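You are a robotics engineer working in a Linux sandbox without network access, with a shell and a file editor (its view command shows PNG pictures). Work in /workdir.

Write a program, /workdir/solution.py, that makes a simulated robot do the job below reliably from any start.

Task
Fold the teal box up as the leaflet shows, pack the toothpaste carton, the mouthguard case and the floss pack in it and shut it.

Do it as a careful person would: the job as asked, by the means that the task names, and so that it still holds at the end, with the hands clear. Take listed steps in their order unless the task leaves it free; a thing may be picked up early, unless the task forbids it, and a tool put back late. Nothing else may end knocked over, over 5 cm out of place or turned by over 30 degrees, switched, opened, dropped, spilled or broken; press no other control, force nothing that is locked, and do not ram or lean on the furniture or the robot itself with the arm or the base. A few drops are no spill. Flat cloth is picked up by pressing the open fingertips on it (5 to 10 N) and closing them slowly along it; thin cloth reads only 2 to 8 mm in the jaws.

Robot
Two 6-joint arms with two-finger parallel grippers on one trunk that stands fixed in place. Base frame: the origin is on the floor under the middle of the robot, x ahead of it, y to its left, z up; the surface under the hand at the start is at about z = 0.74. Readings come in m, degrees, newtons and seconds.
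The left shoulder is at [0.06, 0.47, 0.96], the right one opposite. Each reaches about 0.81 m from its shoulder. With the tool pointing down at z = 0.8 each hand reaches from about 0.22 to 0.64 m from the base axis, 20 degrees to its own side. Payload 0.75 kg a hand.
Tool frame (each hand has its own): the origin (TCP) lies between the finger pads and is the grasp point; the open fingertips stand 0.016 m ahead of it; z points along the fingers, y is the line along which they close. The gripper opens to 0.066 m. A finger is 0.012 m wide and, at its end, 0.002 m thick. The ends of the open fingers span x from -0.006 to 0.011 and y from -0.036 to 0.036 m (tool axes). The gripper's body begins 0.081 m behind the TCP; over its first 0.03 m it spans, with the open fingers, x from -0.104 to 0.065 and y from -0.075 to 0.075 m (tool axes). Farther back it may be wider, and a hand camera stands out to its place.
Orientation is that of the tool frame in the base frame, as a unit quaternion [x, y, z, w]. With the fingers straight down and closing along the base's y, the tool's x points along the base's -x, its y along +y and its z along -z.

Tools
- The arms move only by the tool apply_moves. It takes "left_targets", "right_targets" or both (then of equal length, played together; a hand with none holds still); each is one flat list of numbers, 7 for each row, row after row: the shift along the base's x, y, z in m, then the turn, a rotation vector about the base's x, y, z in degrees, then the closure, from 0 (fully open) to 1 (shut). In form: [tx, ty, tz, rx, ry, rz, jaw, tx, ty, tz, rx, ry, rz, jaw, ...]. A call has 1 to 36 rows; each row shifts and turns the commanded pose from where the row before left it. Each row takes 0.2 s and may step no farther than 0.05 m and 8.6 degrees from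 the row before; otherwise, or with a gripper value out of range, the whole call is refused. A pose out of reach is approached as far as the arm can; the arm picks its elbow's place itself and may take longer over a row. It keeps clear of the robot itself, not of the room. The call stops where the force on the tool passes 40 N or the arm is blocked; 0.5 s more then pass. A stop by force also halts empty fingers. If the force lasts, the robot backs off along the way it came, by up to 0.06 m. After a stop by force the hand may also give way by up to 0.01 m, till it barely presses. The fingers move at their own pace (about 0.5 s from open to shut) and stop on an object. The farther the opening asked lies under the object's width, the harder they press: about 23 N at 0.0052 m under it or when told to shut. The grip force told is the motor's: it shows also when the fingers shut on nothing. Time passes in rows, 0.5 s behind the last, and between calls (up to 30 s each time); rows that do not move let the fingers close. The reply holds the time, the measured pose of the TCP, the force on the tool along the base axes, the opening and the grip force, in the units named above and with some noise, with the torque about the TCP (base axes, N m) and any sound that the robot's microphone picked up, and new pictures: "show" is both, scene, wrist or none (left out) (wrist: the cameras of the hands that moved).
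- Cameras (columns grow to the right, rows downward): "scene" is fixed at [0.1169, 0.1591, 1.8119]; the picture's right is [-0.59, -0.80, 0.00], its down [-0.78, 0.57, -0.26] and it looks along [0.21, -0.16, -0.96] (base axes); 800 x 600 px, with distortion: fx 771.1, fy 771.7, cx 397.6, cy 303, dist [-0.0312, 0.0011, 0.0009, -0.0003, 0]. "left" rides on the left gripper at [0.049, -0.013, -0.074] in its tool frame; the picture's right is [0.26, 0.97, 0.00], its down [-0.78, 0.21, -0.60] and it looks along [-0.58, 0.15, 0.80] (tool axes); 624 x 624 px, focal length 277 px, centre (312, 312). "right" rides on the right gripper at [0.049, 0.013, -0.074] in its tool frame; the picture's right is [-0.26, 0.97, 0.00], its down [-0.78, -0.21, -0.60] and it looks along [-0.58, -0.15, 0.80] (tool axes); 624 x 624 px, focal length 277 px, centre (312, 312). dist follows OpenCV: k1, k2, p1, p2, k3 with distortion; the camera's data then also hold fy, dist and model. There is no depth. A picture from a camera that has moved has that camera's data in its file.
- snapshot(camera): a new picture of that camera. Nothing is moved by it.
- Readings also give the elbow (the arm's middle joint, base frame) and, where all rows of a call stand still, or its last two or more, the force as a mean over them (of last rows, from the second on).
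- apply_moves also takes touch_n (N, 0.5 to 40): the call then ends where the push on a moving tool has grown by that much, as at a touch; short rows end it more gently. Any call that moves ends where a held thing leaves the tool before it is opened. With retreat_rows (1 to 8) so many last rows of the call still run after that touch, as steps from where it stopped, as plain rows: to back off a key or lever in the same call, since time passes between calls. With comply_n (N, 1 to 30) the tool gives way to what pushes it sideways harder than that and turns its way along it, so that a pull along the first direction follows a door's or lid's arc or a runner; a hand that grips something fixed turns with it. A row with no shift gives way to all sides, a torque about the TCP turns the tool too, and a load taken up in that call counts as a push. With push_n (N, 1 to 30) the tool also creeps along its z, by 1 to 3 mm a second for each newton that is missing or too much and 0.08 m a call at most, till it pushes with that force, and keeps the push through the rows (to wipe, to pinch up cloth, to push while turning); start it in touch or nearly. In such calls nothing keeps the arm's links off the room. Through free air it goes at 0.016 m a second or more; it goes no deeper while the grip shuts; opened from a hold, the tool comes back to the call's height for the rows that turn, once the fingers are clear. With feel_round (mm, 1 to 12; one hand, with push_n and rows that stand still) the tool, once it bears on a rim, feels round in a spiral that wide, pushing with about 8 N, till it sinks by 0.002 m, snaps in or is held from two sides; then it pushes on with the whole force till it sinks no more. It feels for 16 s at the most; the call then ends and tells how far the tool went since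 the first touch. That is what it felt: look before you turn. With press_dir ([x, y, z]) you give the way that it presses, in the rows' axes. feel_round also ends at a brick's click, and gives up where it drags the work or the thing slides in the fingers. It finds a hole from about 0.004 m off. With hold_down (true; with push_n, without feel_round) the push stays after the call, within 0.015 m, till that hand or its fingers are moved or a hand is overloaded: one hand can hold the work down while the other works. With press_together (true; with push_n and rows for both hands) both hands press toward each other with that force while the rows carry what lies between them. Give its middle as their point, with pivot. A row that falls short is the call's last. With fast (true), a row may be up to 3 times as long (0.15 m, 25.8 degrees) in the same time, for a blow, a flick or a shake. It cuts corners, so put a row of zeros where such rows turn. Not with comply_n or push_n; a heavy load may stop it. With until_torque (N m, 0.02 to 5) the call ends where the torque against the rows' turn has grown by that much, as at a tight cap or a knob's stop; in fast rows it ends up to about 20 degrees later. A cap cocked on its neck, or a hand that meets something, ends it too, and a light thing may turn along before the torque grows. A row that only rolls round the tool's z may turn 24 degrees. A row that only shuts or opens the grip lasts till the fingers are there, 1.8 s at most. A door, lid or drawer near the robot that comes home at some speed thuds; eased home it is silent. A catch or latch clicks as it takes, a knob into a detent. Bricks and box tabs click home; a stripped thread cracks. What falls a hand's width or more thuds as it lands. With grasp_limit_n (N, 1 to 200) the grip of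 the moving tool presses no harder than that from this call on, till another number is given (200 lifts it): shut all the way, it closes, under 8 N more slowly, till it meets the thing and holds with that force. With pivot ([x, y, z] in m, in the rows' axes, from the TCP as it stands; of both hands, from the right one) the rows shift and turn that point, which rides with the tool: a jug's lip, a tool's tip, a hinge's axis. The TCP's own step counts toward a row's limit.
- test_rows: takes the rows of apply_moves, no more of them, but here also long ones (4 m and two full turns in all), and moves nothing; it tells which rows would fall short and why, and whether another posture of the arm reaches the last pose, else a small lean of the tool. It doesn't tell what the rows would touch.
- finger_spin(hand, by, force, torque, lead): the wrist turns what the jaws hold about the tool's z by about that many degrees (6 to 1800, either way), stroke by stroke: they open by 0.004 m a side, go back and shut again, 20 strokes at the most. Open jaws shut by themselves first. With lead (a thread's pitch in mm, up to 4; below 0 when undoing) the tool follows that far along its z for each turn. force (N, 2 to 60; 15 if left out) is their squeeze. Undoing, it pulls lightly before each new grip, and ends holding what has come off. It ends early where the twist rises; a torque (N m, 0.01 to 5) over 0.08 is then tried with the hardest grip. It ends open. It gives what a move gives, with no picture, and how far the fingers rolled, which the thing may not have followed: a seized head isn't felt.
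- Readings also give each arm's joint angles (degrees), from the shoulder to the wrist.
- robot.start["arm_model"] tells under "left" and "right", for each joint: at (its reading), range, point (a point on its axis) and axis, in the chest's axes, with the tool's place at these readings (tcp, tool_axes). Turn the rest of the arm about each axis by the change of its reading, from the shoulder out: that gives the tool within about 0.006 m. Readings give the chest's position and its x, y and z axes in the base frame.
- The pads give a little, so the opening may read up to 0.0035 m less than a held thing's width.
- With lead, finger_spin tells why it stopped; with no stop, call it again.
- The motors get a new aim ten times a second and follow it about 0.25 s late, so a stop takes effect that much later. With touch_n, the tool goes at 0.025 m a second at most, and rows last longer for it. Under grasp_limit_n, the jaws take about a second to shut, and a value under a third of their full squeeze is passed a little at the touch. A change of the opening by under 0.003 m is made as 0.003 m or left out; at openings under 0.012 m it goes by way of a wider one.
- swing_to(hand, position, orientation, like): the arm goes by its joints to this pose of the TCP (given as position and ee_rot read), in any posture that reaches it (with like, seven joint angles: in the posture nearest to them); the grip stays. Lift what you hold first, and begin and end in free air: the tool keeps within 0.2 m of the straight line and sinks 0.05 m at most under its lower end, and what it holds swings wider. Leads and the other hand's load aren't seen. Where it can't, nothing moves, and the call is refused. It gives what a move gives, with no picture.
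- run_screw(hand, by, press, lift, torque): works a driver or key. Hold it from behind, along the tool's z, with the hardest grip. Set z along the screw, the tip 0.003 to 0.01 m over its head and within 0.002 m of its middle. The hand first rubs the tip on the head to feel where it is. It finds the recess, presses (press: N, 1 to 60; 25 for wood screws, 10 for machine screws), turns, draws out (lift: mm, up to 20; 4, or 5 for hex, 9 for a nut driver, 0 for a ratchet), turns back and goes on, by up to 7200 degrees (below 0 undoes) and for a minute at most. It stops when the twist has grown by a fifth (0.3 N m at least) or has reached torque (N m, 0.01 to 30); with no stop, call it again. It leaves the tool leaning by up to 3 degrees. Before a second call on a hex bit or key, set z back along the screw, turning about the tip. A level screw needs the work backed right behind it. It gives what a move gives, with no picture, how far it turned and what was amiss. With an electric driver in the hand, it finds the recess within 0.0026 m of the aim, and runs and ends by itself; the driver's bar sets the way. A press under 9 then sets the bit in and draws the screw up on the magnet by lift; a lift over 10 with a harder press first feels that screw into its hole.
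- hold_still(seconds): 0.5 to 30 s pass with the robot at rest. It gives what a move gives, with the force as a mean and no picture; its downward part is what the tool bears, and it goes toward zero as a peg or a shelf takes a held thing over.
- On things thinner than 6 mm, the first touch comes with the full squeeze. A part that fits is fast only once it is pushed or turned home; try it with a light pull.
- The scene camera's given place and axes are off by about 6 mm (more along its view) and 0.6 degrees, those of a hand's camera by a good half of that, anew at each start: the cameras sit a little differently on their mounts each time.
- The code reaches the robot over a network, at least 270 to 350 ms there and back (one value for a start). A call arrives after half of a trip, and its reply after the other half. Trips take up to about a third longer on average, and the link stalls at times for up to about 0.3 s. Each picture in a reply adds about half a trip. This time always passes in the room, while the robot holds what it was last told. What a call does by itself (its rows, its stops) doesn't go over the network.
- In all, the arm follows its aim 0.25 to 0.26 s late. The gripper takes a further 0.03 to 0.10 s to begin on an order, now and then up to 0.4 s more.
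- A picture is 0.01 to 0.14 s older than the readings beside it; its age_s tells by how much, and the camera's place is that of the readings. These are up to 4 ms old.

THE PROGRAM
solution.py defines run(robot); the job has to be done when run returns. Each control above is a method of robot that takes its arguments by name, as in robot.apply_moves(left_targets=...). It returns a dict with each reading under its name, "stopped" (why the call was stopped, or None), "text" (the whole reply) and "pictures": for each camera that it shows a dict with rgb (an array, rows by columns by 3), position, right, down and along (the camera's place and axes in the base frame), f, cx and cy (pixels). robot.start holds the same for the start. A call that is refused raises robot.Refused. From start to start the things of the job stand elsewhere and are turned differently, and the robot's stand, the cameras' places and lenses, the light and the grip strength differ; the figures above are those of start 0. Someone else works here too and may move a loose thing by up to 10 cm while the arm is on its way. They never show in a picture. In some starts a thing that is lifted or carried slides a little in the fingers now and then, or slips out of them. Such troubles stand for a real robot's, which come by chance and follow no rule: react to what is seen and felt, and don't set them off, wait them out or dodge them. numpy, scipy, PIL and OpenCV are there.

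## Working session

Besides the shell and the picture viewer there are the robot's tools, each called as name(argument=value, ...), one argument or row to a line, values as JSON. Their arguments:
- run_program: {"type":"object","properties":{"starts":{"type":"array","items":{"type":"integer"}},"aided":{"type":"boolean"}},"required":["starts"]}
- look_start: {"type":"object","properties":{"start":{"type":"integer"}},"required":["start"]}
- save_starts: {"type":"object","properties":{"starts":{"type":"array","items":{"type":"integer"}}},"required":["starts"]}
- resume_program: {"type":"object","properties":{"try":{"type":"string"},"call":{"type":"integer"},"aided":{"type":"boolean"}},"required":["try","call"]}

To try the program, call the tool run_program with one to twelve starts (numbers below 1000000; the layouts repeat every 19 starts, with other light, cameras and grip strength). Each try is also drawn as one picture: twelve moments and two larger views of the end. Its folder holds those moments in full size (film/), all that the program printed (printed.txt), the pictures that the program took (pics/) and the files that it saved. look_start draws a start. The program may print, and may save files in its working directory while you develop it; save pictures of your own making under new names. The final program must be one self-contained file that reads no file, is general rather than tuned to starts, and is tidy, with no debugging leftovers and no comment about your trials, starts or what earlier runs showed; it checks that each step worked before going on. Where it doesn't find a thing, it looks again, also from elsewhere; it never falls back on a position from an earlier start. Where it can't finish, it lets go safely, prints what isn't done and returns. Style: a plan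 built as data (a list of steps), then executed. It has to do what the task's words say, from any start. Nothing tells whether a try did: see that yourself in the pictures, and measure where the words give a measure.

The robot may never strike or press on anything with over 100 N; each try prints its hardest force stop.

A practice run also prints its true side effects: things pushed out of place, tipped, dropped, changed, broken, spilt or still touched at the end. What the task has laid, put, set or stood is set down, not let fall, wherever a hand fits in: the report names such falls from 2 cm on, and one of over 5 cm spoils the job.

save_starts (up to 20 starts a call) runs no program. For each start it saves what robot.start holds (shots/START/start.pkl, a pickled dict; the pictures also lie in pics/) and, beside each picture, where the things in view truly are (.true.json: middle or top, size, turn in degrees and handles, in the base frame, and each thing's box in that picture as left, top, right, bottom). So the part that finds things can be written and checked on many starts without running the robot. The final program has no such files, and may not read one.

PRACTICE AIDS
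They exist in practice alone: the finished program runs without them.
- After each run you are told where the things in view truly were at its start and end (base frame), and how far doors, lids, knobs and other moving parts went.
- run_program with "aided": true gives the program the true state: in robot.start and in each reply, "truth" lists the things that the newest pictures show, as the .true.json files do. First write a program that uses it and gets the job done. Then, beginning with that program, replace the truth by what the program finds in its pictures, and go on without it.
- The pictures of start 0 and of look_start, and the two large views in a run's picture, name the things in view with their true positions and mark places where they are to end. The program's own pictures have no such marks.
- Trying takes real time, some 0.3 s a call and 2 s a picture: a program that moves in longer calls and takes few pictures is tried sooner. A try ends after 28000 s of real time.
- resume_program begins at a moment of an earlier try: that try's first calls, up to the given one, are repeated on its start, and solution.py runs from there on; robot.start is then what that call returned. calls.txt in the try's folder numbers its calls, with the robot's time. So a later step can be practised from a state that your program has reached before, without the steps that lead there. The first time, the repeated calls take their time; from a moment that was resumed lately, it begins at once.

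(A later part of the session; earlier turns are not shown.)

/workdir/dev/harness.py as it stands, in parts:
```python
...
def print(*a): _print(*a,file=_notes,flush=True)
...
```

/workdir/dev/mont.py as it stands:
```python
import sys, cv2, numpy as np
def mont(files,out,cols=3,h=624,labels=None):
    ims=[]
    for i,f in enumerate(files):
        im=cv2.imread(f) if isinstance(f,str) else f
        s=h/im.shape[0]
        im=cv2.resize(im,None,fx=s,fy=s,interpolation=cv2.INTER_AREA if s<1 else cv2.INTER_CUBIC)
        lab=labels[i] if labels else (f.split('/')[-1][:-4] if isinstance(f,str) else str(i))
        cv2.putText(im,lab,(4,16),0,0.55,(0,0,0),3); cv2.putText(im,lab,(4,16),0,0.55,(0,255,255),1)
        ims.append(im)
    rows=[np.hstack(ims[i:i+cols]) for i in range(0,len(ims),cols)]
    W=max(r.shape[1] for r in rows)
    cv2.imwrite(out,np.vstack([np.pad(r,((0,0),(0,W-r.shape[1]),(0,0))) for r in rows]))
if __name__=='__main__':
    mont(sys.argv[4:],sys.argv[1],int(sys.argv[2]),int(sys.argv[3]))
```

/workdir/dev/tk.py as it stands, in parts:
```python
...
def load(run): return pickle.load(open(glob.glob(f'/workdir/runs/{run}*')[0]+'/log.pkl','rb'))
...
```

```bash
cd /workdir && cat src/e_steps.py src/f_plan.py
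```

```text
# ---------------------------------------------------------------- the steps

def lean(x, y):
    """The fingers' direction when the hand leans by these angles toward X and toward Y."""
    return unit([-sin(x) / cos(x), -sin(y) / cos(y), -1])


def find_box(rig, turns=range(-45, 46, 3)):
    """Take a clear look at the box from above, searching the table if it isn't where it was."""
    rig.park(*HANDS)
    if rig.look("scene") < 0.7:
        rig.tracker.search(rig.seen, turns)
        if rig.tracker.update(rig.seen) < 0.6:
            raise Trouble("the box is not in sight")


def get_ready(rig):
    for hand in HANDS:
        picture = Picture(hand, rig.robot.start["pictures"][hand])
        rig.tracker.mount[hand] = fit_mount(picture, rig.arms[hand].width)[0]
    rig.park(*HANDS)
    rig.tracker.x[POSE] = 0.35, 0.15, 0
    rig.tracker.search(rig.picture("scene"), range(-180, 180, 3))
    find_box(rig)


def pressing_tool(hand, angle):
    """Shut fingers that point down, with the hand leaning toward its own side."""
    return axes(lean(0, angle), EX) if hand == "left" else axes(lean(0, -angle), -EX)


def slide_box(rig, goal, left, right):
    """Press a fingertip of each hand on these points of the card and draw the box to its place."""
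    spots = {"left": (left, pressing_tool("left", 10)), "right": (right, pressing_tool("right", 30))}
    for _ in range(4):
        miss = goal - rig.box().pose
        if np.hypot(*miss[:2]) < 0.012 and abs(miss[2]) < 4:
            return
        start, hands = rig.box(), HANDS
        if np.linalg.norm(start((*right, 0), DOWN).position[:2] - SHOULDER["right"][:2]) > 0.66:
            hands, miss = ("left",), np.array([min(miss[0], 0), 0.6 * miss[1], 0])

        def ways(part, height, press=0):
            spot = Spot(*(start.pose + part * miss))
            return {hand: spot((*spots[hand][0], height), spots[hand][1], 0, -press * EZ) for hand in hands}

        rig.travel(**ways(0, 50))
        rig.follow([ways(0, 12)], step=15)
        rig.press(**ways(0, 4, 6))
        rig.follow([ways(part, 4, 6) for part in np.linspace(0, 1, int(2 + np.abs(miss * [120, 120, 0.6]).max()))]
                   + [ways(1, 4), ways(1, 30)], step=15)
        rig.tracker.x[POSE] += miss
        rig.tracker.may_have_slid(15)
        find_box(rig)
    raise Trouble("the box does not slide to its place")


@dataclass
class Flap:
    """A panel that lies flat, and how to take it: at a point of its crease, from which it reaches outward."""
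    name: str
    hand: str
    point: tuple
    outward: tuple
    width: float
    closing: int
    heel: float = 13


def rest_after(angle):
    """The angle to which a crease springs back."""
    return max(0, 0.63 * (angle - 10))


class Folder:
    """A hand astride a crease: its inner fingertip pins the card down, its outer one works the panel."""

    def __init__(self, rig, flap):
        self.rig, self.flap, self.arm = rig, flap, rig.arms[flap.hand]
        self.outward, self.point = np.array([*flap.outward, 0.0]), np.array([*flap.point, 0.0])
        self.wide, self.rest = min(OPEN, flap.width + flap.heel), rig.tracker.angle(flap.name)
        self.home = rig.box().pose

    def way(self, behind, tilt, gap, press=0, up=0, opening=None):
        """The inner fingertip so far behind the crease, and the outer one a gap from it, raised by the tilt."""
        across = cos(tilt) * self.outward + sin(tilt) * EZ
        tool = axes(sin(tilt) * self.outward - cos(tilt) * EZ, self.flap.closing * across)
        heel = self.point - (behind + 2.5) * self.outward + (max(3, -gap * sin(tilt)) + up) * EZ
        return self.rig.box()(heel + (2.5 + gap / 2) * across, tool, opening or gap, -press * EZ)

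    def go(self, *ways, **manner):
        self.rig.move(**{self.flap.hand: ways}, pressing=True, **manner)

    def anchor(self, behind):
        """Correct the box's place by the inner fingertip, which is known to be so far behind the crease."""
        box, here = self.rig.box(), self.arm.here()
        heel = here.position - self.flap.closing * here.rotation[:, 1] * (self.arm.width / 2 + 2.5) / 1000
        miss = (box.local(heel) - self.point) @ self.outward + behind + 2.5
        self.rig.tracker.x[:2] += (box.frame[:3, :3] @ self.outward)[:2] * miss / 1000

    def draw_home(self, behind, tilt, gap):
        """Undo the blank's creep by drawing it back under the inner fingertip."""
        creep = self.rig.box().pose[:2] - self.home[:2]
        if np.hypot(*creep) > 0.01:
            self.go(self.way(behind, tilt, gap, 8))
            self.rig.tracker.x[:2] -= creep
            self.go(self.way(behind - 2, tilt, gap, 8), self.way(behind, tilt, gap, 8), step=6)

    def sight(self):
        """Come down over the panel and look at it on the way."""
        hand = self.flap.hand
        self.rig.travel(**{hand: self.way(8, -5, self.wide, up=105)})
        self.rig.look(hand)
        self.rig.move(**{hand: [self.way(8, -5, self.wide, up=25 + self.flap.width * sin(self.rest))]}, step=20)
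        if self.rig.look(hand) < 0.6:
            raise Trouble(f"the {self.flap.name} is not in sight")

    def let_go(self, behind, tilt):
        """Open up, see where the card has slid to, and stand astride the panel again."""
        gap = min(OPEN, self.arm.width + 3)
        self.rig.grip(self.flap.hand, gap)
        self.go(self.way(behind, tilt, gap, up=6), self.way(behind, tilt, max(gap, 45), up=6), step=12)
        self.rig.tracker.expect(self.flap.name, self.rest, 12)
        self.rig.tracker.may_have_slid(12)
        self.rig.look("scene")
        self.go(self.way(4, tilt, OPEN, up=6), self.way(4, 0, OPEN, up=6), step=12)
        note(self.rig, f"rest {self.rest:.0f}")

    def stroke(self, top):
        """Pinch the panel by its edge and tip it up for as long as the pinch holds."""
        start, wide, length = self.rest, self.wide, self.flap.width * cos(self.rest)
        behind, low, level = wide - length, -np.degrees(5.5 / wide), -np.degrees(2.1 / wide)
        self.go(self.way(behind - 5, low, OPEN, up=5), self.way(behind - 5, low, wide, up=3), self.way(behind - 5, low, wide),
                self.way(behind - 5, low, wide, 4), self.way(behind + 4, low, wide, 4), step=6)
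        self.anchor(behind)
        self.go(self.way(behind + 2, level, wide, 4))
        self.draw_home(behind + 2, level, wide)
        pin, pinch = (20, 12) if start < 2 else (17, 8)
        self.go(self.way(behind + 2, level, wide, pin))
        self.rig.grip(self.flap.hand, length - 10, pinch)
        gap = self.arm.width + 1.5
        behind = gap - length
        self.anchor(behind)
        line = f"w {self.arm.width:.1f}"
        for tilt in (t for t in (2, 8, 11, 14, 17, 24, 33, 42) if t <= top):
            self.go(self.way(behind + 5 + tilt / 8, tilt, gap, pin - tilt / 12, opening=length - 10), degrees=1.5 if tilt < 20 else 3)
            line += f" {tilt}:{self.arm.width:.0f}/{self.arm.squeeze:.0f}"
            if self.arm.squeeze < 2.5:
                break
            self.rest = max(self.rest, rest_after(start + 1.2 * tilt + 2 - 0.7 * (gap - self.arm.width - 3)))
        note(self.rig, line)
        self.let_go(behind + 5 + tilt / 8 + (self.arm.width - gap) / 2, tilt)

    def raise_edge(self, enough, top):
        """Stroke the panel until a stroke has begun from a high enough angle."""
        for _ in range(6):
            start = self.rest
            self.stroke(top)
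            if start >= enough:
                return
        raise Trouble(f"the {self.flap.name} does not lift")

    def sweep(self, behind, path):
        """Pin the card and lead the outer finger along a path of tilts and gaps."""
        self.rig.tracker.expect(self.flap.name, 75, 15)
        self.go(self.way(behind, 3, OPEN, up=4), step=12)
        self.rig.press(**{self.flap.hand: self.way(behind, 3, OPEN, 8)})
        self.draw_home(behind, 3, OPEN)
        line = ""
        for tilt, gap in path:
            self.go(self.way(behind, tilt, gap, 15, opening=self.arm.opening), degrees=5)
            if gap != self.arm.opening:
                self.rig.grip(self.flap.hand, gap, 14)
            if self.arm.width > max(gap + 8, 30):
                raise Trouble(f"the fingers jam on the {self.flap.name}")
            line += f" {tilt},{gap}:{self.arm.width:.0f}/{self.arm.squeeze:.0f}/{truth_of(self.rig.reply['truth'] or [])[1].get(self.flap.name, -1):.0f}"
        self.rig.wait(1)
        note(self.rig, line)
        gap = self.arm.width + 3
        self.rig.grip(self.flap.hand, gap)
        self.go(self.way(behind, tilt, gap, 10), self.way(behind, tilt / 2, 40, 10), self.way(behind, 0, OPEN, 6),
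                self.way(behind, 0, OPEN, up=5), step=8)
        self.arm.settle()
        self.rig.tracker.may_have_slid(15)


def measure(rig, name, low=0, high=120):
    """The angle of a crease as the scene camera sees it."""
    find_box(rig)
    angles = np.arange(low, high + 1, 2.0)
    scores = rig.tracker.scan(rig.seen, name, angles)
    angle = np.median(angles[scores > scores.max() - 3])
    rig.tracker.expect(name, angle, 3)
    note(rig, f"measured {name} {angle}")
    return angle


def fold_up(rig, flap, goal, behind):
    """Raise a flat panel and bend it so far over that it rests at the goal."""
    if rig.tracker.doubt(flap.name) > 8 and measure(rig, flap.name) < 55:
        rig.tracker.expect(flap.name, 10, 12)
    folder = Folder(rig, flap)
    if folder.rest >= goal:
        return
    folder.sight()
    if folder.rest < 55:
        folder.raise_edge(18, 42)
        folder.sweep(8, [(0, OPEN), (0, 44), (0, 26), (0, 7), (46, 7)])
        rig.look("scene")
    folder.sweep(behind, [(15, OPEN), (20, 45), (35, 30), (42, 18), (42, 5)])
    for ear in (name for name in NAMES if PANELS[name][0] == flap.name):
        rig.tracker.expect(ear, -5, 5)
    if measure(rig, flap.name) < goal:
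        rig.tracker.expect(flap.name, rig.tracker.angle(flap.name), 10)
        raise Trouble(f"the {flap.name} does not stand up")


FAR_SIDE = Flap("far side", "left", (86.5, 35), (1, 0), 53, 1)
NEAR_SIDE = Flap("near side", "left", (-86.5, 35), (-1, 0), 53, -1)


def hold_down(rig, hand, point, tool, press=10):
    """Pin the card with shut fingers until let_up."""
    box = rig.box()
    rig.travel(**{hand: box((*point, 70), tool, 0)})
    rig.look(hand)
    box = rig.box()
    rig.move(step=15, **{hand: [box((*point, 12), tool, 0)]})
    rig.press(**{hand: box((*point, 4), tool, 0, -press * EZ)})


def let_up(rig, hand):
    here = rig.arms[hand].here()
    rig.move(step=15, **{hand: [here, Way(here.position + 0.03 * EZ, here.rotation)]})


def turn_ear(rig, hand, name, goal):
    """Take the ear between the fingers from above and turn it about its crease."""
    tracker, index = rig.tracker, NAMES.index(name)
    sx, sy = np.sign(PANELS[name][3][0])

    def way(angle, up=0, opening=None):
        x = tracker.x.copy()
        x[2 + index], x[2 + PARENT[index]] = angle, np.interp(angle, (50, 110), (81, 88))
        frame = tracker.frames(x)[index]
        tool = frame[:3, :3] @ axes(-sx * EX, -sy * EZ)
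        return Way(apply(frame, np.array([sx * 113, sy * 114, 0]) / 1000) + up * EZ / 1000, tool, opening)

    start = max(0, tracker.angle(name))
    rig.travel(**{hand: way(start, 90, 50)})
    rig.look(hand)
    rig.move(**{hand: [way(start, 38)]})
    if rig.look(hand) < 0.6:
        raise Trouble(f"the {name} is not in sight")
    rig.move(step=15, pressing=True, **{hand: [way(start, 38, 36), way(start)]})
    tracker.expect(name, 88, 12)
    rig.grip(hand, 0, 20)
    if not 1.2 < rig.arms[hand].width < 6:
        raise Trouble(f"the {name} is not between the fingers")
    rig.move(step=12, pressing=True, **{hand: [way(angle) for angle in np.linspace(start, goal, 20)]})
    rig.wait(2)
    rig.move(step=12, pressing=True, **{hand: [way(angle) for angle in np.linspace(goal, 90, 8)]})
    rig.grip(hand, 24)
    rig.move(step=20, **{hand: [way(90, 45)]})
    note(rig, "let go")
    tracker.expect(PANELS[name][0], 84, 4)
    tracker.may_have_slid(5)


def fold_ears(rig, end):
    hand, holder, point = ("right", "left", (0, 200)) if end == "front" else ("left", "right", (0, -165))
    names = [f"{side} {end} ear" for side in ("far", "near")]
    for attempt in range(3):
        for name in names:
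            if rig.tracker.doubt(name) > 8:
                measure(rig, name, -10, 130)
        todo = [name for name in names if rig.tracker.angle(name) < 76]
        if not todo:
            return
        hold_down(rig, holder, point, axes(lean(0, 20 * np.sign(point[1])), EY))
        for name in todo:
            turn_ear(rig, hand, name, 160)
        let_up(rig, holder)
    raise Trouble(f"the {end} ears do not stay in")


INNER_WALL = Flap("inner wall", "right", (0, -136.4), (0, -1), 50.3, -1, heel=4)


def lift_inner_wall(rig):
    folder = Folder(rig, INNER_WALL)
    folder.sight()
    folder.raise_edge(20, 42)
    rig.park("right")


def roll_front_wall(rig):
    def way(y, z, gap, slant):
        across = np.array([0, cos(slant), sin(slant)])
        return rig.box()(np.array([0, y, z]) - across * gap / 2, axes(lean(0, -slant), across), gap)

    hold_down(rig, "left", (0, 30), axes(lean(0, 40), EY), 14)
    rig.travel(right=way(-205, 60, 0, 45))
    rig.look("right")
    rig.move(step=12, right=[way(-205, 7, 0, 45)])
    arm = rig.arms["right"]
    for place in ROLL:
        rig.lead("right", way(*place))
        note(rig, f"{place} w={arm.width:.0f} lag={(1000*(way(*place).position-arm.here().position)[1:]).round()} P={arm.push[1:].round()} F={arm.force.round()}")
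    rig.grip("right", 0)
    rig.wait(1)
    note(rig, f"squeezed w={arm.width:.1f} f={arm.squeeze}")
    rig.grip("right", 24)
    let_up(rig, "right")
    let_up(rig, "left")
    note(rig, "let go")


ROLL = [(-174, 8, 0, 45), (-160, 22, 0, 45), (-148, 45, 0, 45), (-125, 68, 0, 45), (-100, 80, 0, 45), (-100, 80, 48, 45),
        (-72, 82, 48, 45), (-47, 76, 48, 45), (-41, 58, 44, 25), (-43, 40, 38, 10), (-51, 27, 29, 3), (-59, 18, 21, 0), (-65, 16, 15, 0)]


def back_off(rig):
    """Take the load off the hands, loosen their hold and draw them back."""
    for hand, arm in rig.arms.items():
        here = arm.here()
        if here.position[2] < TABLE + 0.11:
            try:
                rig.move(**{hand: [here]})
                rig.grip(hand, min(OPEN, arm.width + 8) if arm.width > 1.5 else 0)
                rig.move(step=12, **{hand: [Way(here.position - 0.07 * here.rotation[:, 2], here.rotation)]})
            except Trouble:
                arm.settle()
    rig.tracker.may_have_slid(15)


PLAN = [
    (get_ready,),
    (slide_box, (0.345, 0.13, 0), (0, 160), (0, -155)),
    (fold_up, FAR_SIDE, 74, 28),
    (slide_box, (0.405, 0.13, 8), (0, 160), (0, -155)),
    (fold_up, NEAR_SIDE, 74, 28),
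    (slide_box, (0.355, 0.045, 0), (0, 160), (0, -155)),
    (fold_ears, "back"),
    (slide_box, (0.345, -0.015, 0), (0, 160), (0, -155)),
    (fold_ears, "front"),
    (lift_inner_wall,),
    (roll_front_wall,),
]
```

```bash
cd /workdir && cat dev/build.py dev/harness.py dev/n.sh dev/pic.py dev/c.py; ls runs/038_start0 runs/038_start0/pics | tail -40; dev/n.sh 038_start0 | tail -30
```

```text
"""build.py [--from RUN STEP [AS]] [--last N] [--watch]"""
import sys,glob,pickle,zlib,base64
a=sys.argv[1:]; src=''.join(open(f).read() for f in sorted(glob.glob('/workdir/src/?_*.py')))
res=None
if '--from' in a:
    i=a.index('--from'); d=sorted(glob.glob(f'/workdir/runs/{a[i+1]}*'))[0]; k=int(a[i+2]); calls,st=pickle.load(open(d+'/marks.pkl','rb'))[k]
    if len(a)>i+3 and a[i+3].isdigit(): k=int(a[i+3])
    res=base64.b64encode(zlib.compress(pickle.dumps((k,calls,st)))).decode(); print('resume',d.split('/')[-1],'call',calls)
last=int(a[a.index('--last')+1]) if '--last' in a else None
open('/workdir/solution.py','w').write(src+f'\nRESUME={res!r}\nLAST={last}\nWATCH={"--watch" in a}\nTRIES={1 if "--once" in a else 3}\n'+open('/workdir/dev/harness.py').read())

# ---- dev harness
import pickle, base64, copy, zlib, traceback
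_notes=open('notes.txt','w')
_print=print
def print(*a): _print(*a,file=_notes,flush=True)
np.set_printoptions(precision=3, suppress=True, linewidth=200)
TRUE={'left side':'near side','right side':'far side','left front ear':'near front ear','right front ear':'far front ear','left back ear':'near back ear','right back ear':'far back ear','front wall':'front wall','wall top':'wall top','inner wall':'inner wall','back wall':'back wall','lid':'lid','left lid wing':'near wing','right lid wing':'far wing','lid flap':'flap'}
SHORT=dict(zip(NAMES[1:],'ns fs nfe ffe nbe fbe front top inner back lid nw fw flap'.split()))
def truth_of(things):
    T={t['name']:t for t in things}
    ang={TRUE[n[9:]]:t['now'] for n,t in T.items() if n[9:] in TRUE}
    b=T.get('teal box')
    return (np.array([*b['centre'][:2],b['yaw'],b['tilt']]) if b else None),ang
def state_of(rig):
    return copy.deepcopy(dict(tracker=rig.tracker.__dict__,arms={h:{k:v for k,v in a.__dict__.items() if k!='tracker'} for h,a in rig.arms.items()},
        rest={k:v for k,v in rig.__dict__.items() if k not in('robot','tracker','arms','reply','log','marks','calls','seen','known')}))
def restore(rig,st):
    rig.tracker.__dict__.update(st['tracker']); rig.__dict__.update(st['rest'])
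    for h,a in rig.arms.items(): a.__dict__.update(st['arms'][h])
_last={}
class DevRig(Rig):
    def __init__(s,robot):
        super().__init__(robot); s.log=[('start',robot.start,None)]; s.marks={}; s.calls=0; s.known={}
    def call(s,control,**a):
        before=state_of(s); r=super().call(control,**a); s.calls+=1; r['args']=(control,a); s.log.append((s.calls,r,before))
        txt=r['text']; s.known.update(truth_of(r.get('truth') or [])[1])
        if r.get('stopped'): print(s.calls,'STOP',r['stopped'][:150])
        if 'out of reach' in txt: print(s.calls,'REACH',txt.split('out of reach')[1].split('\n')[0][35:])
        if 'sound' in txt.lower(): print(s.calls,'SOUND',txt.lower().split('sound')[1].split('\n')[0])
        return r
    def move(s,*a,**k):
        if WATCH: k['options']={**(k.get('options') or {}),'show':'wrist'} if k.get('pressing') else k.get('options')
        ok=super().move(*a,**k)
        if k.get('pressing') and WATCH and getattr(s,'loud',True):
            for h in HANDS:
                if h in k:
                    arm=s.arms[h]; print(f'  {s.calls} {h[0]} err',(s.box().frame[:3,:3].T@(arm.here().position-arm.way_at(arm.goal).position)*1000).round(1),'F',arm.force.round().astype(int),f'w={arm.width:.1f} f={s.reply[h+"_finger_force"]}',s.tell())
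        return ok
    def tell(s,est=False):
        r=s.reply
        p,a=truth_of(r.get('truth') or []); out=''; a=s.known
        if p is not None: out+=(f'd{((s.tracker.x[POSE]-p[:3])*[1000,1000,1]).round(1)}' if est else f'{p}')
        for n in NAMES[1:]:
            if n in a and (abs(a[n]-_last.get(n,0))>1.5 or est and abs(s.tracker.angle(n)-a[n])>4 and s.tracker.doubt(n)<8): out+=f' {SHORT[n]}={a[n]:.0f}'+(f'({s.tracker.angle(n):.0f})' if est and abs(s.tracker.angle(n)-a[n])>1.5 else '')
        if not est: _last.update({n:v for n,v in a.items() if abs(v-_last.get(n,0))>1.5})
        return out
def note(rig,text): 'press' in text and not WATCH or print(' ',rig.calls,text,rig.tell())
_update=Tracker.update
def run(robot):
    rig=DevRig(robot); first=0
    def update(t,p):
        sh=_update(t,p); e=rig.tell(True)
        if WATCH or sh<0.85 or '(' in e: print(f'  {rig.calls} see {p.camera} {sh:.2f}',e)
        return sh
    Tracker.update=update
    if RESUME:
        first,rig.calls,st=pickle.loads(zlib.decompress(base64.b64decode(RESUME))); restore(rig,st)
        if 'left_position' in robot.start:
            for a in rig.arms.values(): a.read(robot.start)
    try:
        for i,(f,*a) in list(enumerate(PLAN))[first:LAST]:
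            rig.marks[i]=(rig.calls,state_of(rig)); print(f"== {i} {f.__name__} call {rig.calls} t={rig.reply.get('time_s')}")
            for attempt in range(TRIES):
                try: f(rig,*a); break
                except Trouble as e:
                    print(' ',rig.calls,'TROUBLE',str(e)[:80],[t.name for t in traceback.extract_tb(e.__traceback__)][1:4],rig.tell())
                    if attempt==TRIES-1: return
                    back_off(rig)
        rig.marks[i+1]=(rig.calls,state_of(rig)); print(f"== {i+1} END call {rig.calls}",rig.tracker.x[POSE])
    except Exception: traceback.print_exc(file=_notes,limit=-2); _notes.flush()
    finally:
        pickle.dump(rig.marks,open('marks.pkl','wb')); pickle.dump(rig.log,open('log.pkl','wb'))
#!/bin/bash
# n.sh [run] : notes of a run (default the last), without box poses
r=${1:-$(ls -d /workdir/runs/* | tail -1 | sed 's/.*\/\([0-9]*\)_.*/\1/')}
for d in /workdir/runs/$r*; do echo "## $(basename $d)"; sed -E 's/\[ *0\.[0-9]+ +-?0\.[0-9]+ +-?[0-9]+\. +0\. +\]//; s/ +/ /g; s/\[ /[/g' $d/notes.txt | cut -c1-${W:-130}; done
"""pic.py cols height  run:call:cam[:l,t,r,b] ...  (cam l/r/s; run may be left out to repeat)"""
import sys,glob,pickle,cv2,numpy as np
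sys.path.insert(0,'/workdir/dev')
from mont import mont
import os
if os.path.exists('/workdir/v/a.png'): os.remove('/workdir/v/a.png')
logs={};ims=[];labs=[];run=None;crop={}
for a in sys.argv[3:]:
    p=a.split(':'); run=p[0] or run; cam={'l':'left','r':'right','s':'scene'}[p[2]]
    if run not in logs: logs[run]=pickle.load(open(sorted(glob.glob(f'/workdir/runs/{run}*'))[0]+'/log.pkl','rb'))
    if len(p)>3: crop[cam]=[int(v) for v in p[3].split(',')]
    for n in p[1].split(','):
        r=[e for e in logs[run] if str(e[0])==n][0][1]; im=r['pictures'][cam]['rgb'][...,::-1]
        if cam in crop: c=crop[cam]; im=im[c[1]:c[3],c[0]:c[2]]
        ims.append(im.copy()); labs.append(f'{run} {n}')
mont(ims,'/workdir/v/a.png',int(sys.argv[1]),int(sys.argv[2]),labs)
"""c.py run first last [hand]: calls in brief"""
import sys,glob,pickle,numpy as np
np.set_printoptions(precision=3,suppress=True,linewidth=200)
L=pickle.load(open(sorted(glob.glob(f'/workdir/runs/{sys.argv[1]}*'))[0]+'/log.pkl','rb'))
for n,r,st in L[1:]:
    if int(sys.argv[2])<=n<=int(sys.argv[3]):
        c,a=r['args']
        for h in ('left','right'):
            if h+'_targets' in a:
                T=np.reshape(a[h+'_targets'],(-1,7))
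                print(n,h[0],len(T),'rows p',np.array(r[h+'_position']),'q',np.round(np.delete(r[h+'_joint angles'],2)).astype(int),'F',np.round(r[h+'_contact_force']).astype(int),'w',round(r[h+'_grip_width']*1000,1),(r['stopped'] or '')[:45])
                if len(sys.argv)>4: print((T*[1000,1000,1000,1,1,1,1]).round(1)[:int(sys.argv[4])])
runs/038_start0:
calls.txt
film
film.png
log.pkl
marks.pkl
notes.txt
pics
printed.txt
solution.py

runs/038_start0/pics:
340_scene.json
340_scene.png
342_right.json
342_right.png
344_right.json
344_right.png
360_scene.json
360_scene.png
379_scene.json
379_scene.png
383_left.json
383_left.png
388_right.json
388_right.png
## 038_start0
== 9 lift_inner_wall call 288 t=565.9
 304 w 50.9 2:51/10 8:50/12 11:50/11 14:50/11 17:50/10 24:50/11 33:48/11 42:47/11 ns=86 fs=86 nfe=79 ffe=79 nbe=79 fbe=79 top=3 in
 307 see scene 0.98 d[2.9 4.9 -0.4] top=-0 inner=17(26)
 308 rest 26 top=-0 inner=17
 322 w 51.9 2:52/6 8:51/6 11:51/6 14:50/6 17:50/7 24:49/6 33:48/7 42:47/7 top=6 inner=62
 325 see scene 0.98 d[3.8 5.7 -0.3] front=4(0) top=7(0) inner=48(41)
 326 rest 41 top=0 inner=30
== 10 roll_front_wall call 327 t=643.3
 336 (-174, 8, 0, 45) w=0 lag=[1. -1.] P=[0. 0.] F=[-10. -10. 9.] inner=32
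 337 (-160, 22, 0, 45) w=0 lag=[1. -0.] P=[0. 0.] F=[-3. -6. -8.] top=6 inner=49
 338 (-148, 45, 0, 45) w=0 lag=[1. 2.] P=[0. 0.] F=[-0. -4. -11.] front=14
 339 (-125, 68, 0, 45) w=0 lag=[2. 1.] P=[0. 0.] F=[-2. -4. -9.] front=33 top=8
 340 (-100, 80, 0, 45) w=0 lag=[2. -0.] P=[0. 0.] F=[-0. -5. -9.] ns=83 fs=83 nfe=82 ffe=81 front=51 inner=51
 341 (-100, 80, 48, 45) w=47 lag=[1. -0.] P=[0. 0.] F=[2. 1. 6.] front=54 inner=49
 342 (-72, 82, 48, 45) w=47 lag=[2. -0.] P=[0. 0.] F=[-9. -10. 6.] ns=82 fs=81 nfe=86 ffe=86 front=73
 343 (-47, 76, 48, 45) w=48 lag=[2. -1.] P=[0. 0.] F=[-8. -10. 6.] nfe=90 ffe=90 front=90 inner=48
 344 (-41, 58, 44, 25) w=45 lag=[1. -3.] P=[0. 0.] F=[-11. -14. 5.] nfe=99 ffe=98 top=14 inner=69
 347 (-43, 40, 38, 10) w=38 lag=[-2. -3.] P=[-0. -4.] F=[-0. -2. 8.] nfe=92 ffe=91 inner=100
 350 (-51, 27, 29, 3) w=30 lag=[-2. -4.] P=[1. -11.] F=[-1. -3. 20.] ns=84 fs=84 top=19 inner=116
352 STOP stopped in row 1 (right hand): the held thing left the tool; the commanded pose is now the measured one
 354 (-59, 18, 21, 0) w=21 lag=[3. 8.] P=[-5. -5.] F=[-0. 2. -1.] ns=87 fs=87 nfe=90 top=41 inner=122
 357 (-65, 16, 15, 0) w=16 lag=[4. 5.] P=[0. -3.] F=[6. 7. -3.] [0.358 -0.013 -2. 1. ] top=48
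 359 squeezed w=8.2 f=22.5 [0.359 -0.01 -2. 1. ] top=59 inner=121
 362 let go [0.361 -0.016 -2. 5. ] ffe=89 front=87 top=40 inner=102 back=4
== 11 END call 362 [0.359 -0.002 -3.238]
```

```bash
cd /workdir && cat dev/dry.py; cat dev/ov.py; python3 -c "
import json
d=json.load(open('shots/0/pics/000_scene.true.json')) if __import__('os').path.exists('shots/0/pics/000_scene.true.json') else None
print(json.dumps(d,indent=0)[:6000] if d else None)
"; ls shots/0 shots/0/pics
```

```text
"""kinematic dry run: perfect robot, no pictures; reports limits and clearances"""
import sys,glob,itertools
for f in sorted(glob.glob('/workdir/src/?_*.py')): exec(open(f).read())
np.set_printoptions(precision=3, suppress=True, linewidth=200)
BOXES=[(-35,35,-75,75,-111,-78),(-30,30,-38,38,-150,-111),(-125,-30,-25,25,-150,-85),(30,67,-28,28,-105,-72),(-35,35,-35,35,-235,-150)]
def cloud():
    P=[]
    for b in BOXES:
        g=np.array(list(itertools.product(*[np.linspace(b[2*i],b[2*i+1],max(2,int((b[2*i+1]-b[2*i])/12)+1)) for i in range(3)])))
        P.append(g[np.any([(g[:,i]==b[2*i])|(g[:,i]==b[2*i+1]) for i in range(3)],0)])
    return np.vstack(P)/1000
BODY=cloud()
from scipy.spatial import cKDTree
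class Fake:
    class Refused(Exception): pass
    def __init__(s):
        s.q={'left':np.array([-51.8,16.3,78.8,0,85.5,-51.8]),'right':np.array([29,16.6,81.3,0,82.8,28.9])}; s.w={h:0.066 for h in HANDS}; s.t=0; s.worst={}; s.start=s.rep(); s.tag=''
    def rep(s):
        r={"truth":None,"stopped":None,'text':'','time_s':s.t}
        for h in HANDS:
            r[h+'_joint angles']=np.insert(s.q[h]*JOINT_SIGN[h],2,0); r[h+'_position']=forward(h,s.q[h])[0][:3,3]; r[h+'_grip_width']=max(s.w[h],0.003); r[h+'_contact_force']=[0,0,0]; r[h+'_finger_force']=10
        return r
    def note(s,k,v,lim):
        if v<lim and v<s.worst.get(k,(1e9,))[0]: s.worst[k]=(round(float(v),1),s.n)
    n=0; hold=None
    def apply_moves(s,left_targets=None,right_targets=None,**kw):
        T={h:np.reshape(v,(-1,7)) for h,v in zip(HANDS,(left_targets,right_targets)) if v is not None}; s.n+=1
        for i in range(len(next(iter(T.values())))):
            s.t+=0.2
            for h in T:
                f=nudged(forward(h,s.q[h])[0],T[h][i,:6]); q=inverse(h,f,s.q[h]); s.note(h[0]+' jump',-np.abs(q-s.q[h]).max(),-20); s.q[h]=q; s.w[h]=s.w[h] if kw.get('grasp_limit_n') in (8,12) or (s.hold==T[h][i,6]) else 0.066*(1-T[h][i,6]); s.hold=T[h][i,6] if kw.get('grasp_limit_n') in (8,12) or s.hold==T[h][i,6] else None
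                for j in range(6): s.note(f'{h[0]} q{j+1}',min(q[j]-JOINT_LOW[j],JOINT_HIGH[j]-q[j]),4)
                s.note(h[0]+' sing',abs(q[4]),12)
            P={h:apply(forward(h,s.q[h])[0],BODY) for h in HANDS}
            s.note('hands',cKDTree(P['left']).query(P['right'])[0].min()*1000,40)
            F=s.rig.tracker.frames()
            for h in T:
                p=P[h]; s.note(h[0]+' table',(p[:,2].min()-TABLE)*1000,15)
                s.note(h[0]+' plate',np.maximum(p[:,0]-0.18,p[:,2]-0.833).min()*1000,15)
                s.note(h[0]+' leaflet',((0.51-p[:,0])*cos(31)+(p[:,2]-TABLE)*sin(31)).min()*1000,15)
                for k in range(1,15):
                    if F[k][2,2]<0.95 or F[k][2,3]>TABLE+0.01:
                        l=(p-F[k][:3,3])@F[k][:3,:3]; s.note(f'{h[0]} {NAMES[k]}',(l@PLANES[k,:,:3].T-PLANES[k,:,3]).max(1).min()*1000,10)
        s.t+=0.85
        return s.rep()
    def hold_still(s,seconds): s.t+=seconds; return s.rep()
STIFFNESS=STIFFNESS*1e6; DEAD_BAND=DEAD_BAND*0; SAG=SAG*0
def look(rig,cam):
    for n in NAMES[1:]: rig.tracker.expect(n,rig.tracker.angle(n),1)
    return 1
Rig.look=look
def find_box(rig,*a,**k): rig.park(*HANDS); look(rig,0)
def note(*a): pass
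def truth_of(a): return None,{}
def measure(rig,name,*a):
    rig.park(*HANDS); rig.tracker.expect(name,90,1); return 120
Rig.press=lambda s,**w: s.move(step=4,pressing=True,**{h:[v] for h,v in w.items()})
fake=Fake(); rig=Rig(fake); fake.rig=rig; rig.tracker.x[POSE]=0.35,0.2,-20
for i,(f,*a) in enumerate(PLAN):
    fake.worst={}; fake.n=0
    if i==0: rig.park(*HANDS)
    else: f(rig,*a)
    print(i,f.__name__,f't={fake.t:.0f}',fake.worst)
"""ov.py run calls [name=angle:doubt ...]: redo the update of a logged picture, draw the model's edges (red missed, green found)"""
import sys,glob,pickle,copy
for f in sorted(glob.glob('/workdir/src/[a-c]_*.py')): exec(open(f).read())
sys.path.insert(0,'/workdir/dev')
from mont import mont
np.set_printoptions(precision=1,suppress=True,linewidth=200)
SH=dict(zip('ns fs nfe ffe nbe fbe front top inner back lid nw fw flap'.split(),NAMES[1:]))
L={e[0]:e for e in pickle.load(open(sorted(glob.glob(f'/workdir/runs/{sys.argv[1]}*'))[0]+'/log.pkl','rb'))}
ims=[];t=None
for n in map(int,sys.argv[2].split(',')):
    _,r,st=L[n]
    if t is None or '--fresh' in sys.argv:
        t=Tracker(); t.__dict__.update(copy.deepcopy(st['tracker']))
        for a in sys.argv[3:]:
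            if '=' in a: k,v=a.split('='); t.expect(SH[k],*map(float,v.split(':')))
    for h in HANDS: t.arm_moved(h,st['tracker']['joints'][h])
    t.width={h:[e[1] for k,e in L.items() if (k=='start' or k<=n) and 'left_position' in e[1]][-1][h+'_grip_width']*1000 for h in HANDS}
    cam=r['args'][1]['camera']; p=Picture(cam,r['pictures'][cam]); sh=t.update(p)
    print(n,cam,round(sh,2),t.x[:3]*[1000,1000,1],t.x[ANGLES])
    im=p.rgb[...,::-1].copy(); pan,_,px,nr,_=t.edges(p,t.x); ok=t.find_edges(p,px,nr,2)[1]
    for q,o in zip(px,ok): cv2.circle(im,tuple(int(round(v)) for v in q),1,(0,255,0) if o else (0,0,255),-1)
    if '--mask' in sys.argv:
        F=t.camera(p); u,v=np.meshgrid(np.arange(0,624,8),np.arange(0,624,8)); P=apply(F,np.c_[(u.ravel()-312)/277,(v.ravel()-312)/277,np.ones(u.size)]*0.3)
        for a,b in np.c_[u.ravel(),v.ravel()][t.hidden(p,F[:3,3],P)]: cv2.circle(im,(int(a),int(b)),1,(255,0,255),-1)
    ims.append(im)
mont(ims,'/workdir/v/a.png',*((3,420) if len(ims)>2 else (2,600)),sys.argv[2].split(','))
{
"time_s": 0.0,
"things": [
{
"name": "teal box",
"centre": [
0.332,
0.114,
0.741
],
"size": [
0.173,
0.153,
0.003
],
"yaw": -10.0,
"tilt": 0,
"foot_top_z": [
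0.74,
0.743
],
"box": [
280,
310,
400,
452
]
},
{
"name": "toothpaste carton",
"centre": [
0.253,
-0.136,
0.753
],
"size": [
0.118,
0.034,
0.027
],
"yaw": -16.0,
"tilt": 0,
"foot_top_z": [
0.74,
0.767
],
"box": [
473,
268,
528,
355
]
},
{
"name": "teal box inside",
"top": [
0.332,
0.116,
0.743
],
"size": [
0.146,
0.116
],
"yaw": -10.0
},
{
"name": "mouthguard case",
"centre": [
0.487,
-0.256,
0.752
],
"size": [
0.07,
0.056,
0.025
],
"yaw": 124.0,
"tilt": 0,
"foot_top_z": [
0.74,
0.765
],
"box": [
445,
122,
487,
170
]
},
{
"name": "floss pack",
"centre": [
0.434,
-0.159,
0.75
],
"size": [
0.05,
0.046,
0.02
],
"yaw": -126.0,
"tilt": 0,
"foot_top_z": [
0.74,
0.76
],
"box": [
419,
190,
454,
224
]
},
{
"name": "teal box back wall",
"centre": [
0.35,
0.216,
0.741
],
"moves": "turns",
"axis": [
0.98,
-0.18,
0.0
],
"pivot": [
0.345,
0.19,
0.741
],
"now": -0.0,
"shut_open": [
90.0,
0.0
],
"box": [
215,
352,
299,
468
]
},
{
"name": "teal box front wall",
"centre": [
0.313,
0.013,
0.741
],
"moves": "turns",
"axis": [
-0.98,
0.18,
0.0
],
"pivot": [
0.318,
0.039,
0.741
],
"now": -0.0,
"shut_open": [
90.0,
0.0
],
"box": [
353,
278,
436,
402
]
},
{
"name": "teal box left side",
"centre": [
0.22,
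0.134,
0.741
],
"moves": "turns",
"axis": [
0.18,
0.98,
0.0
],
"pivot": [
0.247,
0.13,
0.741
],
"now": -0.0,
"shut_open": [
90.0,
0.0
],
"box": [
301,
403,
415,
485
]
},
{
"name": "teal box right side",
"centre": [
0.443,
0.094,
0.741
],
"moves": "turns",
"axis": [
-0.18,
-0.98,
0.0
],
"pivot": [
0.417,
0.099,
0.741
],
"now": -0.0,
"shut_open": [
90.0,
0.0
]
},
{
"name": "teal box wall top",
"centre": [
0.308,
-0.017,
0.741
],
"moves": "turns",
"axis": [
-0.98,
0.18,
0.0
],
"pivot": [
0.309,
-0.013,
0.741
],
"now": -0.0,
"shut_open": [
90.0,
0.0
],
"box": [
382,
279,
437,
383
]
},
{
"name": "teal box left back ear",
"centre": [
0.239,
0.235,
0.741
],
"handles": [
[
0.253,
0.256,
0.741
]
],
"moves": "turns",
"axis": [
0.98,
-0.18,
0.0
],
"pivot": [
0.233,
0.207,
0.741
],
"now": 0.0,
"shut_open": [
90.0,
0.0
],
"box": [
262,
452,
317,
498
]
},
{
"name": "teal box right back ear",
"centre": [
0.461,
0.195,
0.741
],
"handles": [
[
0.461,
0.218,
0.741
]
],
"moves": "turns",
"axis": [
0.98,
-0.18,
0.0
],
"pivot": [
0.457,
0.166,
0.741
],
"now": 0.0,
"shut_open": [
90.0,
0.0
],
"box": [
201,
310,
233,
354
]
},
{
"name": "teal box left front ear",
"centre": [
0.202,
0.034,
0.741
],
"handles": [
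[
0.209,
0.009,
0.741
]
],
"moves": "turns",
"axis": [
-0.98,
0.18,
0.0
],
"pivot": [
0.207,
0.063,
0.741
],
"now": -0.0,
"shut_open": [
90.0,
0.0
],
"box": [
399,
386,
450,
436
]
},
{
"name": "teal box right front ear",
"centre": [
0.425,
-0.007,
0.741
],
"handles": [
[
0.417,
-0.028,
0.741
]
],
"moves": "turns",
"axis": [
-0.98,
0.18,
0.0
],
"pivot": [
0.431,
0.022,
0.741
],
"now": -0.0,
"shut_open": [
90.0,
0.0
],
"box": [
339,
253,
382,
285
]
},
{
"name": "teal box inner wall",
"centre": [
0.303,
-0.046,
0.741
],
"handles": [
[
0.3,
-0.063,
0.741
]
],
"moves": "turns",
"axis": [
-0.98,
0.18,
0.0
],
"pivot": [
0.308,
-0.02,
0.741
],
"now": -0.0,
"shut_open": [
90.0,
0.0
],
"box": [
386,
266,
469,
381
]
},
{
"name": "teal box lid",
"centre": [
0.367,
0.313,
0.741
],
"moves": "turns",
"axis": [
0.98,
-0.18,
0.0
],
"pivot": [
0.355,
0.242,
0.741
],
"now": 0.0,
"shut_open": [
90.0,
0.0
],
"box": [
120,
358,
262,
501
]
}
]
}
shots/0:
pics
start.pkl

shots/0/pics:
000_left.json
000_left.png
000_left.true.json
000_right.json
000_right.png
000_right.true.json
000_scene.json
000_scene.png
000_scene.true.json
```

```bash
cd /workdir && ls runs/038_start0/film; cat runs/038_start0/printed.txt | tail -30; tail -45 runs/038_start0/calls.txt | cut -c1-200; python3 dev/c.py 038 336 362
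```

```text
00_564s.png
01_566s.png
02_566s.png
03_596s.png
04_602s.png
05_602s.png
06_634s.png
07_634s.png
08_636s.png
09_671s.png
10_671s.png
11_703s.png
318 625.8 s apply_moves
319 627.6 s apply_moves
320 629.6 s apply_moves
321 631.6 s apply_moves
322 633.2 s apply_moves
323 634.3 s apply_moves
324 635.8 s apply_moves
325 636.2 s snapshot
326 639.0 s apply_moves
327 643.3 s apply_moves
328 647.6 s apply_moves
329 648.0 s snapshot
330 650.2 s apply_moves
331 651.5 s apply_moves
332 652.6 s apply_moves
333 656.8 s apply_moves
334 657.2 s snapshot
335 659.4 s apply_moves
336 661.1 s apply_moves
337 662.3 s apply_moves
338 663.8 s apply_moves
339 665.5 s apply_moves
340 667.0 s apply_moves
341 669.1 s apply_moves
342 670.6 s apply_moves
343 672.1 s apply_moves
344 674.0 s apply_moves
345 675.7 s apply_moves
346 676.8 s apply_moves
347 677.8 s apply_moves
348 681.2 s apply_moves
349 682.4 s apply_moves
350 683.5 s apply_moves
351 685.6 s apply_moves
352 687.6 s apply_moves
353 688.6 s apply_moves
354 690.4 s apply_moves
355 692.4 s apply_moves
356 693.5 s apply_moves
357 694.6 s apply_moves
358 696.4 s apply_moves
359 698.2 s hold_still
360 699.7 s apply_moves
361 701.2 s apply_moves
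362 703.0 s apply_moves
336 r 4 rows p [ 0.349 -0.193  0.761] q [ 26  32 128  97  38 -58] F [-10 -10   9] w 0.0 
337 r 2 rows p [ 0.351 -0.178  0.774] q [ 28  30 127  95  36 -53] F [-3 -6 -8] w 0.0 
338 r 3 rows p [ 0.351 -0.167  0.794] q [ 30  26 126  90  35 -45] F [  0  -4 -11] w 0.0 
339 r 4 rows p [ 0.353 -0.145  0.819] q [ 33  23 123  84  34 -35] F [-2 -4 -9] w 0.0 
340 r 3 rows p [ 0.355 -0.119  0.832] q [ 37  23 120  82  32 -29] F [ 0 -5 -9] w 0.0 
341 r 6 rows p [ 0.354 -0.135  0.815] q [ 35  25 122  87  33 -36] F [2 1 6] w 47.4 
342 r 3 rows p [ 0.355 -0.108  0.817] q [ 38  26 118  86  31 -32] F [ -9 -10   6] w 47.4 
343 r 3 rows p [ 0.356 -0.083  0.813] q [ 41  29 114  85  30 -29] F [ -8 -10   6] w 47.5 
344 r 5 rows p [ 0.358 -0.072  0.809] q [ 47  30 102  30  31  28] F [-11 -14   5] w 44.9 
345 r 4 rows p [ 0.359 -0.066  0.802] q [51 36 90  8 45 51] F [-10 -14   6] w 37.9 
346 r 1 rows p [ 0.36  -0.065  0.799] q [51 36 89  8 46 52] F [ -8 -11   9] w 38.0 
347 r 1 rows p [ 0.359 -0.066  0.799] q [51 36 89  8 46 52] F [ 0 -2  8] w 38.0 
348 r 3 rows p [ 0.359 -0.066  0.794] q [53 39 83  2 53 57] F [ -7 -11  16] w 31.9 
349 r 1 rows p [ 0.36  -0.066  0.792] q [53 40 83  2 53 57] F [-10 -13  19] w 30.7 
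350 r 1 rows p [ 0.36  -0.067  0.789] q [53 40 83  2 53 57] F [-1 -3 20] w 29.9 
351 r 2 rows p [ 0.359 -0.069  0.781] q [54 42 82 -1 55 59] F [-3 -8 16] w 23.9 
352 r 1 rows p [ 0.355 -0.073  0.768] q [54 43 82 -1 55 59] F [2 2 1] w 21.6 stopped in row 1 (right hand): the held thing
353 r 1 rows p [ 0.355 -0.072  0.768] q [54 43 82 -1 55 59] F [4 7 2] w 21.6 
354 r 2 rows p [ 0.355 -0.074  0.769] q [54 43 82  0 56 59] F [ 0  2 -1] w 21.3 
355 r 2 rows p [ 0.355 -0.079  0.768] q [53 42 83  0 55 58] F [11 16 -1] w 15.8 
356 r 1 rows p [ 0.356 -0.079  0.769] q [53 42 83  0 55 58] F [10 15 -3] w 15.7 
357 r 1 rows p [ 0.356 -0.079  0.77 ] q [53 42 83  0 55 58] F [ 6  7 -3] w 15.8 
358 r 1 rows p [ 0.358 -0.08   0.77 ] q [53 42 83 -1 55 58] F [ 6  7 -3] w 8.2 
360 r 1 rows p [ 0.358 -0.078  0.773] q [53 42 83 -1 55 59] F [ 4  7 -7] w 22.5 
361 r 3 rows p [ 0.361 -0.079  0.803] q [53 39 82 -1 58 58] F [ -2  -3 -11] w 22.9 
362 l 4 rows p [0.38  0.027 0.82 ] q [ 43  36  98  73  35 -16] F [ 0  0 -8] w 0.0 
```

View /workdir/runs/038_start0/film.png

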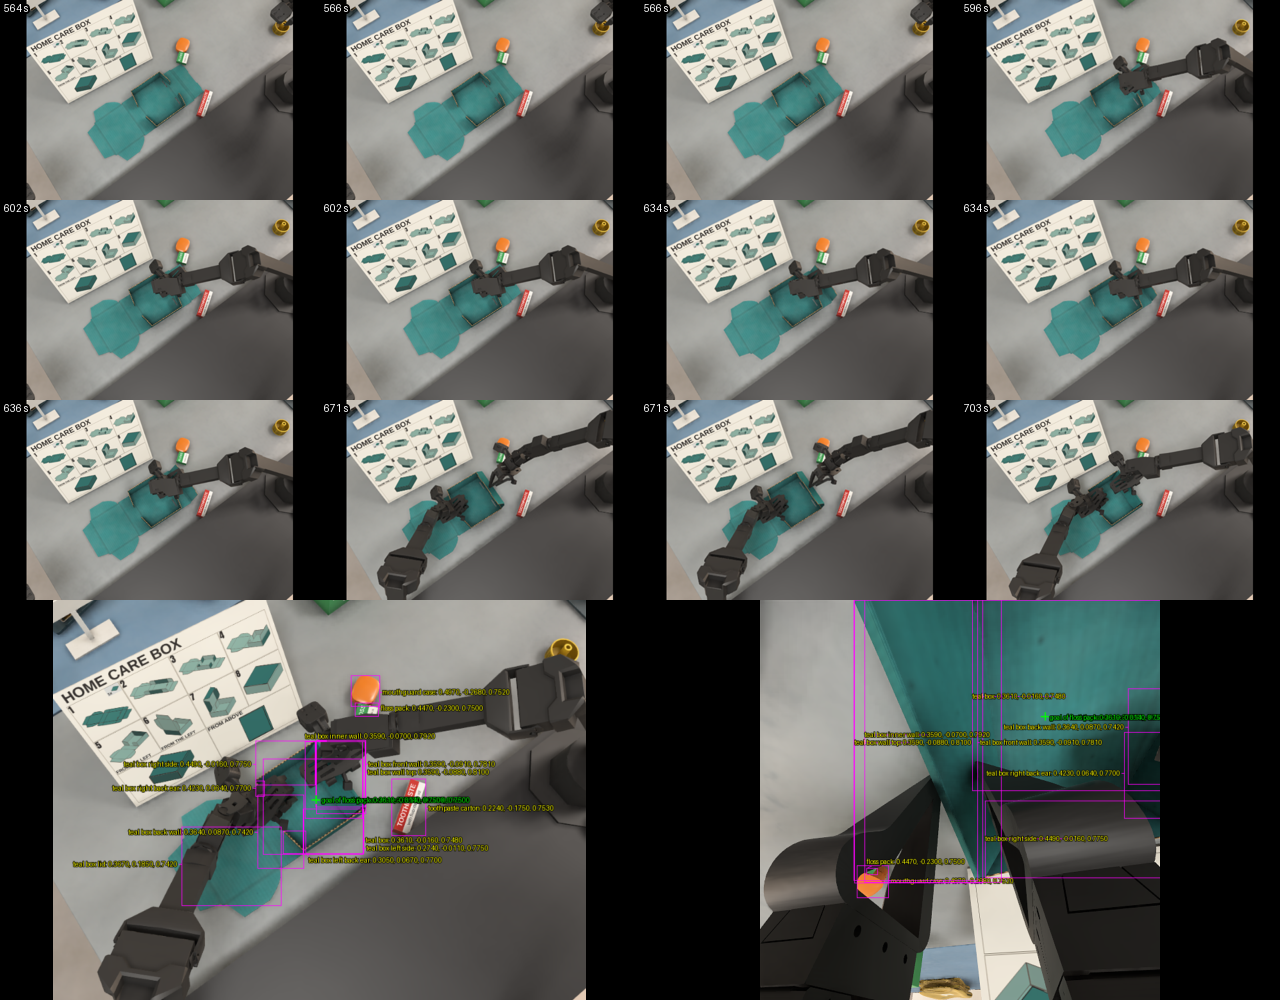

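```bash
cd /workdir && W=170 dev/n.sh 036 | tail -22; W=170 dev/n.sh 037 | tail -22; grep -n "ROLL" -A3 runs/036_start0/solution.py | head -40
```

```text
## 036_start0
== 9 lift_inner_wall call 288 t=565.9
 303 w 49.9 2:50/10 8:50/12 11:50/11 14:49/11 17:49/10 24:49/11 33:41/0 ns=86 fs=86 nfe=79 ffe=79 nbe=79 fbe=79 top=-2 inner=8
 307 rest 13 
 318 w 52.5 2:52/6 8:52/7 11:52/6 14:52/7 17:52/6 24:51/7 33:51/6 top=7 inner=40
 321 see scene 0.99 d[3.3 5.3 -0.5] top=0 inner=17(28)
 322 rest 28 top=0 inner=17
== 10 roll_front_wall call 323 t=635.6
 325 see left 0.78 d[3.3 5.2 -0.5]
 331 (-205, 10, 0, 45) w=0 F=[-10. -3. 8.] 
 332 (-172, 10, 0, 45) w=0 F=[-12. -26. 13.] inner=13
 333 (-155, 24, 0, 45) w=0 F=[-2. -9. -5.] top=9 inner=35
 334 (-135, 42, 0, 45) w=0 F=[0. -5. -9.] front=14 top=12 inner=42
 335 (-112, 48, 0, 45) w=0 F=[-10. -10. 6.] fs=84 front=43 top=6 inner=27
 336 (-95, 46, 0, 45) w=0 F=[-10. -16. 13.] ns=82 fs=82 nfe=84 ffe=83 front=61 top=0 inner=20
 337 (-80, 42, 0, 45) w=0 F=[-12. -12. 19.] nfe=88 ffe=88 front=84 top=-3
 338 (-80, 42, 25, 45) w=23 F=[-7. -12. -7.] [0.363 -0.008 0. 1. ] nfe=92 ffe=92 front=91
 339 (-80, 42, 48, 45) w=48 F=[-1. -7. -8.] nfe=112 ffe=109 front=93 top=10 inner=33
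 340 (-80, 42, 44, 25) w=45 F=[-9. -12. 7.] nfe=109 top=26 inner=46
 341 (-80, 32, 40, 15) w=40 F=[-13. -17. 14.] nfe=102 ffe=100 top=35 inner=56
== 11 END call 341 [0.359 -0.009 -1.42 ]
## 037_start0
== 11 probe call 341 t=667.3
 341 [3.579 -56.023 51.032] [8.389 18.357 3.994] 
== 12 END call 344 [0.359 -0.009 -1.42 ]
1034:    for place in ROLL:
1035-        rig.move(step=10, degrees=5, pressing=True, right=[way(*place)])
1036-        note(rig, f"{place} w={rig.arms['right'].width:.0f} F={rig.arms['right'].force.round()}")
1037-
--
1039:ROLL = [(-205, 10, 0, 45), (-172, 10, 0, 45), (-155, 24, 0, 45), (-135, 42, 0, 45), (-112, 48, 0, 45), (-95, 46, 0, 45),
1040-        (-80, 42, 0, 45), (-80, 42, 25, 45), (-80, 42, 48, 45), (-80, 42, 44, 25), (-80, 32, 40, 15)]
1041-
1042-
```

```bash
cd /workdir && ls start0/pics; python3 - <<'E'
import cv2
im=cv2.imread('start0/pics/000_scene.png'); print(im.shape)
c=im[0:320,0:380]; cv2.imwrite('v/a.png',cv2.resize(c,None,fx=3,fy=3,interpolation=cv2.INTER_CUBIC))
E
```

```text
000_left.json
000_left.png
000_right.json
000_right.png
000_scene.json
000_scene.png
(600, 800, 3)
```

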